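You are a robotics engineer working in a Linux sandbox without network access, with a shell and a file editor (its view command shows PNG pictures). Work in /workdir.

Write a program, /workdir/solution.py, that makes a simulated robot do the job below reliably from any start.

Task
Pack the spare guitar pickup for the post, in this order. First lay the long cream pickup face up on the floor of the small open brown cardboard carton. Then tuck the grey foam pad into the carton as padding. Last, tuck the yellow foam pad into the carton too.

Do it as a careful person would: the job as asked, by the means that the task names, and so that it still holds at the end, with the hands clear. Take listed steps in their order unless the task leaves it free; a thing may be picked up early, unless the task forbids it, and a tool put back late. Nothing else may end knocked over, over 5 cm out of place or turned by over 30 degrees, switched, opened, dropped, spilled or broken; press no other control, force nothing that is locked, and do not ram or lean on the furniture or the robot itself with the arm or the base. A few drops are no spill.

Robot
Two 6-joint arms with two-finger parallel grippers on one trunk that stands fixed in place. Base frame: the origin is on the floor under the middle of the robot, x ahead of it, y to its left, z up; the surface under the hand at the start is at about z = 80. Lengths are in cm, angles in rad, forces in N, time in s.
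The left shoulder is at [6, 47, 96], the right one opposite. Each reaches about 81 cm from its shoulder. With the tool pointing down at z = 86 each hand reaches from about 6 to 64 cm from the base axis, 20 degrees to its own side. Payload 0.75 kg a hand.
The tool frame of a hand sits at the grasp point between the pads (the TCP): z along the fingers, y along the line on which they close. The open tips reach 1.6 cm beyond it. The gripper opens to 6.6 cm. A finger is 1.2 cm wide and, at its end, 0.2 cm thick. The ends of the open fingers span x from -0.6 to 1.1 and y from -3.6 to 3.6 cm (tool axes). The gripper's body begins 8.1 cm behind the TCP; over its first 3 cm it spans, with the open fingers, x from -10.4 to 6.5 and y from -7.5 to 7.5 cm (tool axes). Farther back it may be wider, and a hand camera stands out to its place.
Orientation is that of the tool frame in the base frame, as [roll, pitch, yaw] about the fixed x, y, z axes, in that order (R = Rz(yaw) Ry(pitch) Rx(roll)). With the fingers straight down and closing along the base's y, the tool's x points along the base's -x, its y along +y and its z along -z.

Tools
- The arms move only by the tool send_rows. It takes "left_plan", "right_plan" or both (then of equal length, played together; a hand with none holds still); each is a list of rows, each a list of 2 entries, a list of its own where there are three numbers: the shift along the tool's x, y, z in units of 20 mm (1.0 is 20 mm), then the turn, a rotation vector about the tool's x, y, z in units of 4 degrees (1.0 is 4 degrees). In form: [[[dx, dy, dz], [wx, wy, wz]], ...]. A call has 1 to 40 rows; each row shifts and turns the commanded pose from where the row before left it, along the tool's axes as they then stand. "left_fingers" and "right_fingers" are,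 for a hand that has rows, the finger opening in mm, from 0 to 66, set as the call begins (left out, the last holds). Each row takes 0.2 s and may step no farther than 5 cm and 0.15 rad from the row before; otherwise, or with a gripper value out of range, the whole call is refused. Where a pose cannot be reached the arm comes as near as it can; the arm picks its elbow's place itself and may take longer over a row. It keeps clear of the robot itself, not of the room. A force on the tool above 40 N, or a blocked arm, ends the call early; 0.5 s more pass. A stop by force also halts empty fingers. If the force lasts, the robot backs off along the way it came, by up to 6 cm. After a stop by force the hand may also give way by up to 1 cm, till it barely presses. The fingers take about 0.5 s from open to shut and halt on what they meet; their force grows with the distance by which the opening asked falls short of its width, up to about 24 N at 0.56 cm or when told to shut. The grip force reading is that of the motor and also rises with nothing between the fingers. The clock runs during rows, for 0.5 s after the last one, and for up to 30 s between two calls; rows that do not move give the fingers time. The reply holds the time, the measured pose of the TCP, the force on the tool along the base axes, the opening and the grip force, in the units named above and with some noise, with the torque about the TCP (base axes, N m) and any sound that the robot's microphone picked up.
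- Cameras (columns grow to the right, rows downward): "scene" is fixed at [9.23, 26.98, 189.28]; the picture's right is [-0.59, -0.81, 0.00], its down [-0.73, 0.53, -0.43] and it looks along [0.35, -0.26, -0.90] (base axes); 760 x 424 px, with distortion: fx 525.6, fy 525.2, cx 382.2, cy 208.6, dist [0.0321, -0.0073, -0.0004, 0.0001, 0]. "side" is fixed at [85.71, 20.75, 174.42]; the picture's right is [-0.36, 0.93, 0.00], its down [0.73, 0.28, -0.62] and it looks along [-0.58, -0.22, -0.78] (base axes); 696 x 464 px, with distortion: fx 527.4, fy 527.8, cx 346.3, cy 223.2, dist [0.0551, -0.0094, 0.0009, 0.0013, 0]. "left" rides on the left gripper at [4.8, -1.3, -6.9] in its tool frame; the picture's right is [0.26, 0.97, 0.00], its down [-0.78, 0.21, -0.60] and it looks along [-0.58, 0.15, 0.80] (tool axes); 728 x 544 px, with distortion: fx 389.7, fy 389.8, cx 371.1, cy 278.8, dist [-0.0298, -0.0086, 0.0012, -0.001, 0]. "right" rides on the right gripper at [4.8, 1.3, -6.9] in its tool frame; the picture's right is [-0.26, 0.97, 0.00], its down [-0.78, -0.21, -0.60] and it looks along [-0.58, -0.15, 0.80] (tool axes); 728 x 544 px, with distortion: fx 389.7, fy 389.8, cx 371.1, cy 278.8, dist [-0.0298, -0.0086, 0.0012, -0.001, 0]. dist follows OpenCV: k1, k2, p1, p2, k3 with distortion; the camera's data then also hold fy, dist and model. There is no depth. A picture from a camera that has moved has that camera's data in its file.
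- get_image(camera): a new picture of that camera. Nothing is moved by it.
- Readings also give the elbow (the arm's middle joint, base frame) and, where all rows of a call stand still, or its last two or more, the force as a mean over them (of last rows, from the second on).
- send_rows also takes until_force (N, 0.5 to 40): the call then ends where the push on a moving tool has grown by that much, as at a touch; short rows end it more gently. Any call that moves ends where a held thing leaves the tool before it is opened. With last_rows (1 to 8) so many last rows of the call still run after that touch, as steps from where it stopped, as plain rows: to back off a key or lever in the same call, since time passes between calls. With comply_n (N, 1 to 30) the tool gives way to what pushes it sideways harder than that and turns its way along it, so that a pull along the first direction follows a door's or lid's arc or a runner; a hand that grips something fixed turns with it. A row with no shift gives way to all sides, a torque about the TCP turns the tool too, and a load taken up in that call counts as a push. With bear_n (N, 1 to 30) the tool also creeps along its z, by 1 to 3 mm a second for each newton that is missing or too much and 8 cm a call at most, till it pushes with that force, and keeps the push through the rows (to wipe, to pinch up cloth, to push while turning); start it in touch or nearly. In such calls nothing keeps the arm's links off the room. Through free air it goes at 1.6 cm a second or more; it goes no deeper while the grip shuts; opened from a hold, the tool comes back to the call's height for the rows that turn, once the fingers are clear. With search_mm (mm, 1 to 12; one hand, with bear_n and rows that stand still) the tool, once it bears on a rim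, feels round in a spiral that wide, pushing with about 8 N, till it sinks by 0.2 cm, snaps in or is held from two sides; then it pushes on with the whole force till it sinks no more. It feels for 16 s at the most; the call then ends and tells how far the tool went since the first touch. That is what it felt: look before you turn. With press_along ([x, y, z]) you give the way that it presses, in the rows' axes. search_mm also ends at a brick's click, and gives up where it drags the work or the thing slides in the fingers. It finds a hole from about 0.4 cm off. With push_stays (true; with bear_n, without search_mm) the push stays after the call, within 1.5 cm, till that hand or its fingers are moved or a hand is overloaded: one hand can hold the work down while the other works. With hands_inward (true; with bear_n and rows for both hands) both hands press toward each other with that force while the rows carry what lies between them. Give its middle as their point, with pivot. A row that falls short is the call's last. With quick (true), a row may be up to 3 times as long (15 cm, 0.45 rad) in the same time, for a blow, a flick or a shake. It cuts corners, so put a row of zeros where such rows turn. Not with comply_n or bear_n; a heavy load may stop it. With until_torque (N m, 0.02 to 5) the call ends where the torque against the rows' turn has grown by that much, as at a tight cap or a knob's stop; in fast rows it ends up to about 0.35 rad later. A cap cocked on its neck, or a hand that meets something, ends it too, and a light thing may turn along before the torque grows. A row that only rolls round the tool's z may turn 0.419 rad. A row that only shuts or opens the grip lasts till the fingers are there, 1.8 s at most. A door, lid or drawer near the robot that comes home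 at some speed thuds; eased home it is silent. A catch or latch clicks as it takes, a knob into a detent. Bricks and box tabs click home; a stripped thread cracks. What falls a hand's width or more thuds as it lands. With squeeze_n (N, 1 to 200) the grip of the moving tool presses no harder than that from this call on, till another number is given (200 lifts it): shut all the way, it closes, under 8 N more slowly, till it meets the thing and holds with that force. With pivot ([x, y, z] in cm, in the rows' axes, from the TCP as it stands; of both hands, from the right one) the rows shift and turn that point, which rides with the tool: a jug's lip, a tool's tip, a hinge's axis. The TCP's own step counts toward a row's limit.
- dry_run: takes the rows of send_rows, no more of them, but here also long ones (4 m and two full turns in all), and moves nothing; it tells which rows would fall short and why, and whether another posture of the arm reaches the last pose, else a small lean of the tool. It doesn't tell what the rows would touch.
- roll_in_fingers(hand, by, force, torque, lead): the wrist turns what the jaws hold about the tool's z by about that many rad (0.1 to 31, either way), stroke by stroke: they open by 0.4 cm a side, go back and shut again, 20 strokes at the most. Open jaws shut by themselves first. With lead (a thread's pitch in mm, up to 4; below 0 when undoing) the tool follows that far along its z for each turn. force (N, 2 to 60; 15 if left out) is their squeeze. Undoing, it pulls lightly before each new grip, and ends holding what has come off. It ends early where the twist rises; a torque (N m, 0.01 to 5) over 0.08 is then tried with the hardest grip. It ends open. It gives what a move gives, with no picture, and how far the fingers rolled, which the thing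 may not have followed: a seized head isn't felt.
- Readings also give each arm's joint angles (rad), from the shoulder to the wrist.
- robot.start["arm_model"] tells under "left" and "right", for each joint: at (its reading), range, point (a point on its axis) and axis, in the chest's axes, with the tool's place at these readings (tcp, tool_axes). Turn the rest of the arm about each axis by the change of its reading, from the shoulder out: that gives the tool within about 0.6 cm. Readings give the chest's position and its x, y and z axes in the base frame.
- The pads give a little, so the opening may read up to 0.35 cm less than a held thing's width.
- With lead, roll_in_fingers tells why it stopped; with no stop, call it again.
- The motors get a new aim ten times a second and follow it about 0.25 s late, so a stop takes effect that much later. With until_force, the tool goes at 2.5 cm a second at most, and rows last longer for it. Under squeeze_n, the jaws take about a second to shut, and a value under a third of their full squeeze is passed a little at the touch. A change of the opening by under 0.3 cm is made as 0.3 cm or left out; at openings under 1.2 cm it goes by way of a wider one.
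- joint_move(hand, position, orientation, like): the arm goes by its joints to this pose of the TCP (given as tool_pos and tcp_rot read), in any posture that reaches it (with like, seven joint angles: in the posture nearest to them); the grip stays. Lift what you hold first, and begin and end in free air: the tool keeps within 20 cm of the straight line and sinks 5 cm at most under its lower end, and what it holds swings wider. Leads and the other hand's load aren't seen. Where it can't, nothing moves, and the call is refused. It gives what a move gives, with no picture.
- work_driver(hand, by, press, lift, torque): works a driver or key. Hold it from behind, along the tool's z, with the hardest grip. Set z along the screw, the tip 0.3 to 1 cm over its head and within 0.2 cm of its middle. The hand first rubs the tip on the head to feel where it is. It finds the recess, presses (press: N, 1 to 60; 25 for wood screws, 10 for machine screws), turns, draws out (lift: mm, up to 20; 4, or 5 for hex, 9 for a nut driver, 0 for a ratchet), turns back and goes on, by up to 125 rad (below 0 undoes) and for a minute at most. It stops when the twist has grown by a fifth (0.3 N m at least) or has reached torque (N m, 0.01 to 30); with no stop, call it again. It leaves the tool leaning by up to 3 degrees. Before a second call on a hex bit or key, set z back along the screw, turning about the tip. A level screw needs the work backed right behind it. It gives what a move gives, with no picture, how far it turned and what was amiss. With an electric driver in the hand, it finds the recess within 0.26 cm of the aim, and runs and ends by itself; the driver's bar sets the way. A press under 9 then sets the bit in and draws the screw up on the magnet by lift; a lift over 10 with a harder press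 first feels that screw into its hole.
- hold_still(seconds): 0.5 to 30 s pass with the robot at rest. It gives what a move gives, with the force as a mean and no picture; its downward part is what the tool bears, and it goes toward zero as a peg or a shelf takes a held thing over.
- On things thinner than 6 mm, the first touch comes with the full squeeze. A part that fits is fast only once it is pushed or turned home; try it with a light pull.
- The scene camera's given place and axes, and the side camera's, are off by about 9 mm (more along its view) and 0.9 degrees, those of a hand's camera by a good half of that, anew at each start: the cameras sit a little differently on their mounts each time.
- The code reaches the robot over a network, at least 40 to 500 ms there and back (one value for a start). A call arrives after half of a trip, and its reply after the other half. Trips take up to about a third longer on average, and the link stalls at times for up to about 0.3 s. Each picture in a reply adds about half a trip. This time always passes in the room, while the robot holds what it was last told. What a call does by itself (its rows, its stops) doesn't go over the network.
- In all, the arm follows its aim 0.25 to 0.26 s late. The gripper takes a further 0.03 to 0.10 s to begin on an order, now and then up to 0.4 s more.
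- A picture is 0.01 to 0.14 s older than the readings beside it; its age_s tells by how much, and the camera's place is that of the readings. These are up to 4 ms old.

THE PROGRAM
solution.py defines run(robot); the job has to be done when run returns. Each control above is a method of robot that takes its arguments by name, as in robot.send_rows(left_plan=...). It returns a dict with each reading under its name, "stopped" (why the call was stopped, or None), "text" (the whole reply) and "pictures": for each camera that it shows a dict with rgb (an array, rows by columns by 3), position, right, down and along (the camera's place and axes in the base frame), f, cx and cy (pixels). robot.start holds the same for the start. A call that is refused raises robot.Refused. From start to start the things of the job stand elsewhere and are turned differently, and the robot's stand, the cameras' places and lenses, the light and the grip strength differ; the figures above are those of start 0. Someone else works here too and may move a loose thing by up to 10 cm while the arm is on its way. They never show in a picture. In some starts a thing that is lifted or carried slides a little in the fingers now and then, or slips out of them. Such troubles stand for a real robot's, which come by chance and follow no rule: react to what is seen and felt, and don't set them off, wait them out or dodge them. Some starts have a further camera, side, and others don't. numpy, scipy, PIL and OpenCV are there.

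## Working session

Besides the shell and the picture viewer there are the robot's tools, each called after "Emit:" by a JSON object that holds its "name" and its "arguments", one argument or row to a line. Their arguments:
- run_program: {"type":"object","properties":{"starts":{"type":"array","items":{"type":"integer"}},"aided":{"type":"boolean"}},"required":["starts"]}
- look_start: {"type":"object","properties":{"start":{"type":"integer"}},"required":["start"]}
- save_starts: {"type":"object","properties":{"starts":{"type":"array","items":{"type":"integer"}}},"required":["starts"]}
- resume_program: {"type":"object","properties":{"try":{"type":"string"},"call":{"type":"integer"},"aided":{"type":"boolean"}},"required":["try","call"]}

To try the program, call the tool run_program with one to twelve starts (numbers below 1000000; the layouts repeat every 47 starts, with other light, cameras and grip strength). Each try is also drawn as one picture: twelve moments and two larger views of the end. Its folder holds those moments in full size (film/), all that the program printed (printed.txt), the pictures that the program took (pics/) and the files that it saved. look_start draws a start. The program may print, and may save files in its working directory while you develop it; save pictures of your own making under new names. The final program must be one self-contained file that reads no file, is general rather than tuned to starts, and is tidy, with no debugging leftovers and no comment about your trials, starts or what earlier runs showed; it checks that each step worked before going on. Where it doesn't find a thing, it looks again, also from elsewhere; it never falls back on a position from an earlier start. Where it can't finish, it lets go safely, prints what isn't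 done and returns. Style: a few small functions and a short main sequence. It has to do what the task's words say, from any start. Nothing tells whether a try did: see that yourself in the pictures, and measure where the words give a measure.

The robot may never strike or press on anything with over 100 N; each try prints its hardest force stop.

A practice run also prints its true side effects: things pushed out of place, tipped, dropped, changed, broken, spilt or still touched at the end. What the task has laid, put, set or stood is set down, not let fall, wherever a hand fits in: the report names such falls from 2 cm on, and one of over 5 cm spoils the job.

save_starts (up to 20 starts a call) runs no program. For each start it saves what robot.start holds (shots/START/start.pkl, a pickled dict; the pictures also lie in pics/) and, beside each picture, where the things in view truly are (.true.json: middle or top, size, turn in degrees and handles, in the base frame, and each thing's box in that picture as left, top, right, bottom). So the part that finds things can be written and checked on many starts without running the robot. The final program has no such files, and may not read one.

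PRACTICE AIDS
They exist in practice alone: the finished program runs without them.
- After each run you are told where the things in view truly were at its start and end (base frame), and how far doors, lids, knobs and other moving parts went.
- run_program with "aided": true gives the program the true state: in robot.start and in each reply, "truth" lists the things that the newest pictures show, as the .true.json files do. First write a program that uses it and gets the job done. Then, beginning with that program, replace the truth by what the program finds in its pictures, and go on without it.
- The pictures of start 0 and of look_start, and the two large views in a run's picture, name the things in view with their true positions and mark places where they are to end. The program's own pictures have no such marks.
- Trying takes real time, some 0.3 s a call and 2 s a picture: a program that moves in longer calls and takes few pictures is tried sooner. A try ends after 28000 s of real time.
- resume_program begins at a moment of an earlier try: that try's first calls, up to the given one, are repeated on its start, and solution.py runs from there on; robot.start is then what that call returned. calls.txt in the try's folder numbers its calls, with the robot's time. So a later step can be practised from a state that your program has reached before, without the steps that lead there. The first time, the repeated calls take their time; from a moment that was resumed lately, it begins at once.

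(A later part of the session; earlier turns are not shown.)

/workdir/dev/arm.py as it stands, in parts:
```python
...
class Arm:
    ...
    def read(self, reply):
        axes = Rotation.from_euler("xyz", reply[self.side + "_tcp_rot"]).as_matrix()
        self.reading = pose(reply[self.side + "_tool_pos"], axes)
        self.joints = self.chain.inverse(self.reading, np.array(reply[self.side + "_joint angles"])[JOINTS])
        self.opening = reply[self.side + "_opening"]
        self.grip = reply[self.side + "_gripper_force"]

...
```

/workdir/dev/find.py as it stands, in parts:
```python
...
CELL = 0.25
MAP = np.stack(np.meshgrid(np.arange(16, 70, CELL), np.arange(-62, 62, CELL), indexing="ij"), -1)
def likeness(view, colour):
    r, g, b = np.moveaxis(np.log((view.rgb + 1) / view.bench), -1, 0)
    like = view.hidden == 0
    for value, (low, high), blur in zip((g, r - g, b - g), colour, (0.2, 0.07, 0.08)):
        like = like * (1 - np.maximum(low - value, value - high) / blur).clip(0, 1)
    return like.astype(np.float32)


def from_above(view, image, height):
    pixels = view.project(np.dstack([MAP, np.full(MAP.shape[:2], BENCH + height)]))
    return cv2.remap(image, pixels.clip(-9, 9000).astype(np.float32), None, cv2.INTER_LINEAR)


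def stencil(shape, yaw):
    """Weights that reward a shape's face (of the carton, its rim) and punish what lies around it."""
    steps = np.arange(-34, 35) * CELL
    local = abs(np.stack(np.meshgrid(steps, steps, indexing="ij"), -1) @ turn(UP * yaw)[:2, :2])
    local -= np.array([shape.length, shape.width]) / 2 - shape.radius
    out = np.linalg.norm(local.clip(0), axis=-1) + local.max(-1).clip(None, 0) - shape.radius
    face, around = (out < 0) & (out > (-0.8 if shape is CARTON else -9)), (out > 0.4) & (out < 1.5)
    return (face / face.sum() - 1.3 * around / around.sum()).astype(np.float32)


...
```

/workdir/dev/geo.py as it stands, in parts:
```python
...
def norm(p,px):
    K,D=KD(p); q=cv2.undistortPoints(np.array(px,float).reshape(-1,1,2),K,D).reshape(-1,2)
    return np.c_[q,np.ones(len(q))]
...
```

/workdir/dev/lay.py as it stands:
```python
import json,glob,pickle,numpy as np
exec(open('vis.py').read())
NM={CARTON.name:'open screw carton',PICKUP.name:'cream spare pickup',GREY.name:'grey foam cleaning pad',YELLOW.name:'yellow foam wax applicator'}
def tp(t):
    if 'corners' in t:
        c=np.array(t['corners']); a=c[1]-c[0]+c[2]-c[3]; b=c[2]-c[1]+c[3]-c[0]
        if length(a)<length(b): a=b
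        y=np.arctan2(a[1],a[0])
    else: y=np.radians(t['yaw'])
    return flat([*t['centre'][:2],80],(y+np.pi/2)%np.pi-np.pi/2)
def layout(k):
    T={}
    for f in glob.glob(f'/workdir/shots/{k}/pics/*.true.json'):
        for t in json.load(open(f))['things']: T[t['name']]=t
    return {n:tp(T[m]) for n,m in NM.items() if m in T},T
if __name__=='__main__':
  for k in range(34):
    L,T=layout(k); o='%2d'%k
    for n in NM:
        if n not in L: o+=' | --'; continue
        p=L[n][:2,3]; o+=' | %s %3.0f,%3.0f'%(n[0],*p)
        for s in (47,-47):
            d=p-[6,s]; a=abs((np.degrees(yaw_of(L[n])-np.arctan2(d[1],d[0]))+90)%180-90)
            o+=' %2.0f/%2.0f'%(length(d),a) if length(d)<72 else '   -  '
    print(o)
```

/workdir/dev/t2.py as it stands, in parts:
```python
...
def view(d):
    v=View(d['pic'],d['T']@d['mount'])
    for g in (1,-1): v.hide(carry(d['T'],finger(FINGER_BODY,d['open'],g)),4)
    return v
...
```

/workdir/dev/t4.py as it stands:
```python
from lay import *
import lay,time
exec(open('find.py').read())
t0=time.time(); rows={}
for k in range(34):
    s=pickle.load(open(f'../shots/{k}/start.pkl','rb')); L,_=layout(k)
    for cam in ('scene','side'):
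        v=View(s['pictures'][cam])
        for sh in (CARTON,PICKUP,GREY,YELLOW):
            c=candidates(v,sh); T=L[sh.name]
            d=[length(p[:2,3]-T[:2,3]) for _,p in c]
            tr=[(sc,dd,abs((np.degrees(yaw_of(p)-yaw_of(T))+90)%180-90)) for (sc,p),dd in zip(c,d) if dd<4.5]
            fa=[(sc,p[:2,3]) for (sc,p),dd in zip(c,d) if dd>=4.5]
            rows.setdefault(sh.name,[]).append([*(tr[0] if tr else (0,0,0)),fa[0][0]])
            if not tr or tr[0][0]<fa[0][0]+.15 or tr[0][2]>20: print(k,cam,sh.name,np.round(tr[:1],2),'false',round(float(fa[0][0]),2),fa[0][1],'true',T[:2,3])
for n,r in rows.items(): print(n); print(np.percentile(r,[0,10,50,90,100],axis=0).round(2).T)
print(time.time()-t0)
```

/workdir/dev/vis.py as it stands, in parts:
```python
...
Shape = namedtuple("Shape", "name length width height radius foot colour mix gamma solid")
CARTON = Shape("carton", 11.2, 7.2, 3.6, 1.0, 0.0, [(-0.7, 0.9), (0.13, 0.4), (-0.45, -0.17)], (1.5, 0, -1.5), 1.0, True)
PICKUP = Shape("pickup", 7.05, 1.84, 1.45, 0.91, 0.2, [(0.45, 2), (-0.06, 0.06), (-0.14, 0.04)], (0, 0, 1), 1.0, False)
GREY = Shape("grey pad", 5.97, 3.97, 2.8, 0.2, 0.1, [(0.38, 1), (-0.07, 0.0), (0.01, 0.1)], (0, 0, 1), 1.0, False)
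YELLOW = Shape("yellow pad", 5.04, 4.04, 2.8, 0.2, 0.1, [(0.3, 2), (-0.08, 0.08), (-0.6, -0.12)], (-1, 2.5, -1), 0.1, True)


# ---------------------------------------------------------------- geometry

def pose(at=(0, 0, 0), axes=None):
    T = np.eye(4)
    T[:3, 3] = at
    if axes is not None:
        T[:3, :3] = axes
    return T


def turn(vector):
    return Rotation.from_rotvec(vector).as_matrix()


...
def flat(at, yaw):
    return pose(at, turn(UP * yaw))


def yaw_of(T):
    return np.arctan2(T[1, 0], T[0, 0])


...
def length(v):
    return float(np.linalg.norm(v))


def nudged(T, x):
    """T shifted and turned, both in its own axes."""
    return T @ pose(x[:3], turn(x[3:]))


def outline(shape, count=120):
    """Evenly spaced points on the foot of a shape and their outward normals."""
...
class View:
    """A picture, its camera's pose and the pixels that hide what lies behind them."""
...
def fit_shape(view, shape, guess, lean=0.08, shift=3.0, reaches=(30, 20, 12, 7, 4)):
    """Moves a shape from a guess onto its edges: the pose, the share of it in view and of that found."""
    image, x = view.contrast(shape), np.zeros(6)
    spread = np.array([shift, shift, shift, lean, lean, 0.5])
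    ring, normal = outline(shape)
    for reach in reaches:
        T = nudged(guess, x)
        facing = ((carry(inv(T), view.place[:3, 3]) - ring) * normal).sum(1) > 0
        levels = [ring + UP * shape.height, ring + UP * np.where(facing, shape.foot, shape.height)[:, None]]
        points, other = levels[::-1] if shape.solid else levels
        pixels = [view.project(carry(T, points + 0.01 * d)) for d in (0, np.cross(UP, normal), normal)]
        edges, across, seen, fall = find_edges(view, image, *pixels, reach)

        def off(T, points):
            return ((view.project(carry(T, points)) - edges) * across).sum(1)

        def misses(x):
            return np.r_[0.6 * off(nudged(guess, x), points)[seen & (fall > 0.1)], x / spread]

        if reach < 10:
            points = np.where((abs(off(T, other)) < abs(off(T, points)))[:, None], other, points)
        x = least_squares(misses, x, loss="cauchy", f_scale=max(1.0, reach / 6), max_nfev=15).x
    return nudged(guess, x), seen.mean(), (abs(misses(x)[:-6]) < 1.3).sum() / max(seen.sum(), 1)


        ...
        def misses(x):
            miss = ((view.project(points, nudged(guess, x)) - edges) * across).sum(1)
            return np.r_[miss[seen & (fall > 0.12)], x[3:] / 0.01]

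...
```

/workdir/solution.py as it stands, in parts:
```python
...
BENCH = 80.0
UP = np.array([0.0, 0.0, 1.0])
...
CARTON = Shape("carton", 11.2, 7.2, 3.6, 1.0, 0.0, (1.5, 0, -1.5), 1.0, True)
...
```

```bash
cd /workdir/dev; python3 - <<'E'
s=open('find.py').read()
a=s.index('def stencil'); 
s=s[:a]+'''def overlay(plan, shape, yaw, inner, outer):
    """At every place of the map, the mean over a band that follows a shape's outline."""
    steps = np.arange(-34, 35) * CELL
    local = abs(np.stack(np.meshgrid(steps, steps, indexing="ij"), -1) @ turn(UP * yaw)[:2, :2])
    local -= np.array([shape.length, shape.width]) / 2 - shape.radius
    out = np.linalg.norm(local.clip(0), axis=-1) + local.max(-1).clip(None, 0) - shape.radius
    band = ((out > inner) & (out < outer)).astype(np.float32)
    return cv2.filter2D(plan, -1, band / band.sum(), borderType=cv2.BORDER_CONSTANT)


def candidates(view, shape):
    """The likeliest places of a shape in a picture, as (score, pose)."""
    like = likeness(view, shape.colour)
    if shape is not CARTON:
        like = np.maximum(like, 0.75 * ((view.rgb.min(2) > 235) & (view.hidden == 0)), dtype=np.float32)
    top = from_above(view, like, shape.height)
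    solid = np.minimum(top, from_above(view, like, 0))
    yaws, rim = np.arange(0, np.pi, np.pi / 24), -0.7 if shape is CARTON else -9
    scores = np.array([overlay(top, shape, a, rim, 0) - 1.3 * overlay(solid, shape, a, 0.4, 1.5) for a in yaws])
    best, found = scores.max(0), []
    for _ in range(3):
        i, j = np.unravel_index(best.argmax(), best.shape)
        found.append((best[i, j], flat([*MAP[i, j], BENCH], yaws[scores[:, i, j].argmax()])))
        best[np.linalg.norm(MAP - MAP[i, j], axis=-1) < 0.7 * shape.length] = -1
    return found
'''
open('find.py','w').write(s)
E
sed -i 's/^t0=time.time()/np.set_printoptions(suppress=True); t0=time.time()/' t4.py; python3 t4.py
```

```text
0 side pickup [[0.91 0.46 4.5 ]] false 0.79 [32.   -2.75] true [ 28.8 -28.9]
3 scene pickup [[0.76 2.29 4.5 ]] false 0.8 [ 17.25 -58.75] true [ 33.4 -20.1]
3 scene grey pad [[0.96 0.83 1.08]] false 0.85 [ 18.25 -58.75] true [48.8 20.8]
4 scene pickup [[0.54 1.9  1.5 ]] false 0.69 [28.75 28.  ] true [30.5 -1.5]
4 side pickup [[0.72 0.25 1.5 ]] false 0.6 [29.5 25.5] true [30.5 -1.5]
5 scene carton [[0.73 1.07 5.5 ]] false 0.64 [ 56.  -11.5] true [41.5 -1.7]
5 side carton [[0.88 1.03 2.  ]] false 0.79 [ 58.5  -12.75] true [41.5 -1.7]
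7 side grey pad [[0.95 0.35 1.97]] false 0.82 [ 57.5  -11.75] true [38.6 30.8]
9 side grey pad [[ 0.91  1.72 11.31]] false 0.85 [66.    6.25] true [45.1 24. ]
10 scene grey pad [[0.96 1.69 3.26]] false 0.82 [ 25.25 -59.25] true [46.3 -3.9]
12 side grey pad [[0.96 1.12 2.01]] false 0.84 [ 57.75 -17.5 ] true [35.4  4.3]
13 side grey pad [[0.91 0.53 2.78]] false 0.84 [ 21.25 -59.  ] true [47.9 16.4]
14 side pickup [[0.92 2.47 4.5 ]] false 0.85 [45. 37.] true [39.9 -6.1]
15 side pickup [[0.99 1.46 1.5 ]] false 0.91 [46.75 16.25] true [ 27.  -27.5]
16 scene yellow pad [] false 0.62 [ 61.   -29.25] true [ 34.4 -26.5]
16 side grey pad [[0.91 1.04 1.17]] false 0.81 [ 59.25 -17.25] true [ 43.8 -10. ]
16 side yellow pad [[0.79 0.76 0.53]] false 0.64 [ 58.5  -30.75] true [ 34.4 -26.5]
17 scene pickup [[0.97 0.49 1.5 ]] false 0.87 [ 66.25 -43.25] true [ 26.7 -21.3]
18 scene yellow pad [[0.77 0.36 2.58]] false 0.65 [ 54.75 -29.25] true [ 31.6 -25.1]Traceback (most recent call last):
  File "/workdir/dev/t4.py", line 14, in <module>
    rows.setdefault(sh.name,[]).append([*(tr[0] if tr else (0,0,0)),fa[0][0]])
                                                                    ~~^^^
IndexError: list index out of range
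```

```bash
cd /workdir/dev; python3 - <<'E'
s=open('find.py').read()
s=s.replace('''    top = from_above(view, like, shape.height)
    solid = np.minimum(top, from_above(view, like, 0))
    yaws, rim = np.arange(0, np.pi, np.pi / 24), -0.7 if shape is CARTON else -9
    scores = np.array([overlay(top, shape, a, rim, 0) - 1.3 * overlay(solid, shape, a, 0.4, 1.5) for a in yaws])
    best, found = scores.max(0), []
''','''    top = from_above(view, like, shape.height)
    body, rim = (np.minimum(top, from_above(view, like, 0)), -0.7) if shape is CARTON else (top, -9)
    yaws = np.arange(0, np.pi, np.pi / 24)
    scores = np.array([overlay(top, shape, a, rim, 0) - 1.5 * overlay(body, shape, a, 0.4, 1.5) for a in yaws])
    best, found = scores.max(0) - 0.04 * (abs(MAP[..., 0] - 40) - 15).clip(0), []
''')
open('find.py','w').write(s)
E
sed -i 's/if dd>=4.5\]/if dd>=4.5]+[(0,0)]/' t4.py; python3 t4.py
```

```text
4 scene pickup [[0.54 2.06 1.5 ]] false 0.53 [28.75 27.75] true [30.5 -1.5]
5 side carton [[0.88 1.03 2.  ]] false 0.75 [ 54.5  -52.75] true [41.5 -1.7]
23 scene grey pad [[ 0.68  2.21 20.07]] false 0.58 [26.   38.25] true [43.4 12.3]
24 scene yellow pad [[ 0.36  3.64 52.6 ]] false 0.33 [27.    4.25] true [ 28.1 -14.5]
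25 side yellow pad [[ 0.42  2.78 77.42]] false 0.53 [ 53.5  -21.25] true [ 41.2 -15.6]
26 scene grey pad [[0.73 1.69 2.43]] false 0.6 [ 41. -59.] true [41.1 -1.4]
29 scene pickup [] false 0.67 [32.25 19.25] true [ 26.3 -22.7]
29 scene grey pad [[ 0.81  0.45 21.99]] false 0.52 [ 35.25 -28.75] true [32.7 19.2]
31 scene yellow pad [[0.76 0.6  1.61]] false 0.67 [46.75 36.  ] true [45.3 -4.5]
carton
[[0.73 0.87 0.95 0.99 0.99]
 [0.1  0.34 1.05 2.32 3.56]
 [0.   0.5  2.   3.65 5.5 ]
 [0.08 0.18 0.32 0.46 0.75]]
pickup
[[0.   0.9  0.97 0.99 1.  ]
 [0.   0.35 1.14 2.2  3.65]
 [0.   0.5  2.   3.65 4.5 ]
 [0.33 0.5  0.54 0.62 0.73]]
grey pad
[[ 0.65  0.77  0.95  0.97  0.99]
 [ 0.1   0.34  1.06  2.32  3.75]
 [ 0.03  1.06  2.01  4.61 21.99]
 [ 0.15  0.3   0.36  0.57  0.8 ]]
yellow pad
[[ 0.36  0.75  0.93  0.99  1.  ]
 [ 0.07  0.42  1.22  2.4   3.65]
 [ 0.09  0.26  2.04  5.36 77.42]
 [ 0.02  0.21  0.34  0.5   0.67]]
78.09796452522278
```

```bash
cd /workdir/dev; cat > t5.py <<'E'
from lay import *
exec(open('find.py').read())
MAP = np.stack(np.meshgrid(np.arange(0, 70, CELL), np.arange(-62, 62, CELL), indexing="ij"), -1)
ims=[]
for k,cam in ((5,'scene'),(5,'side'),(12,'scene'),(23,'scene'),(30,'scene'),(9,'side')):
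    s=pickle.load(open(f'../shots/{k}/start.pkl','rb')); v=View(s['pictures'][cam]); print(k,cam,v.place[:3,3].round())
    im=from_above(v,v.rgb,0).astype(np.uint8)[...,::-1].copy()
    for x in range(0,70,10): im[int(x/CELL),::4]=(0,0,255)
    ims.append(im[::-1,::-1])
cv2.imwrite('/tmp/m1.png',np.vstack([np.hstack(ims[:3]),np.hstack(ims[3:])]))
m=s['arm_model']['right']; print(np.round(m['range'],2).tolist()); print(np.round(m['point'],1).tolist())
E
python3 t5.py
```

```text
5 scene [  7.  14. 168.]
5 side [104. -10. 171.]
12 scene [ 35. -37. 172.]
23 scene [ 28.  -1. 175.]
30 scene [ 50.  -8. 174.]
9 side [ 89.  60. 174.]
[[-3.05, 3.05], [-1.82, 1.22], [0.0, 0.0], [0.03, 3.11], [-3.05, 3.05], [-1.83, 2.2], [-3.05, 3.05]]
[[6.0, -47.0, -4.8], [6.0, -47.0, 0.0], [6.0, -47.0, 0.0], [12.8, -35.1, 27.4], [22.6, -18.0, 30.6], [27.5, -9.4, 32.3], [27.4, -9.6, 21.8]]
```

View /tmp/m1.png

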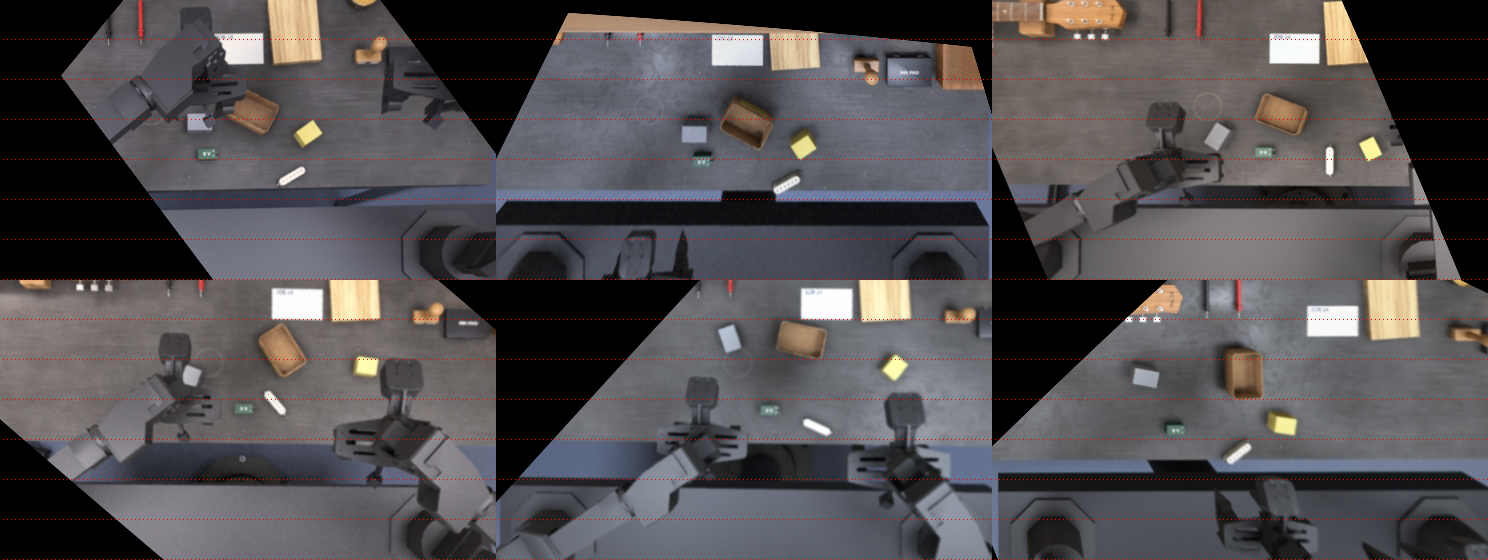

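```bash
mkdir -p /workdir/dev/old; cd /workdir/dev; cp vis.py kin.py arm.py dbg.py e3.py find.py old/
python3 - <<'E'
s=open('vis.py').read()
s=s.replace('''    return nudged(guess, x), seen.mean(), (abs(misses(x)[:-6]) < 1.3).sum() / max(seen.sum(), 1)
''','''    met = seen & (fall > 0.1) & (abs(off(nudged(guess, x), points)) < 2.2)
    ends = abs(normal[:, 0]) > 0.7
    return Fit(nudged(guess, x), *[met[part].sum() / max(seen[part].sum(), 5) for part in (ends, ~ends)], seen.mean())
''').replace('''    """Moves a shape from a guess onto its edges: the pose, the share of it in view and of that found."""''','''    """Moves a shape from a guess onto its edges in the picture."""''')
s=s.replace('''

# ---------------------------------------------------------------- geometry
''','''
# ends, sides: the shares of these edges that were met where they are in view; seen: the share in view.
Fit = namedtuple("Fit", "pose ends sides seen")


class Trouble(Exception):
    """A step did not come off as planned."""


# ---------------------------------------------------------------- geometry
''')
s=s.replace('''def nudged(T, x):''','''def apart(A, B):
    return length(A[:2, 3] - B[:2, 3])


def wrapped(angle, period=2 * np.pi):
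    return (angle + period / 2) % period - period / 2


def aligned(T, like):
    """A symmetric thing's pose, laid level and with its ends named as in another pose."""
    return flat(T[:3, 3], yaw_of(like) + wrapped(yaw_of(T) - yaw_of(like), np.pi))


def nudged(T, x):''')
s=s.replace('[(-0.7, 0.9), (0.13, 0.4), (-0.45, -0.17)]','((-0.7, 0.9), (0.13, 0.4), (-0.45, -0.17))').replace('[(0.45, 2), (-0.06, 0.06), (-0.14, 0.04)]','((0.45, 2), (-0.06, 0.06), (-0.14, 0.04))').replace('[(0.38, 1), (-0.07, 0.0), (0.01, 0.1)]','((0.38, 1), (-0.07, 0.0), (0.01, 0.1))').replace('[(0.3, 2), (-0.08, 0.08), (-0.6, -0.12)]','((0.3, 2), (-0.08, 0.08), (-0.6, -0.12))')
open('vis.py','w').write(s)
E
cat > t6.py <<'E'
from lay import *
exec(open('find.py').read())
PLAIN=((-0.3,0.35),(-0.06,0.06),(-0.08,0.08))
ims=[]
for k in range(0,34):
    s=pickle.load(open(f'../shots/{k}/start.pkl','rb')); v=View(s['pictures']['scene'])
    im=from_above(v,v.rgb,0).astype(np.uint8)[...,::-1].copy()
    plain=cv2.medianBlur(from_above(v,likeness(v,PLAIN),0),5)>0.5
    im[~plain,2]=255
    ims.append(im[::-1,::-1][60:,160:336])
cv2.imwrite('/tmp/m1.png',np.vstack([np.hstack(ims[i:i+8]) for i in range(0,32,8)]))
E
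python3 t6.py
```

```text
(no output)
```

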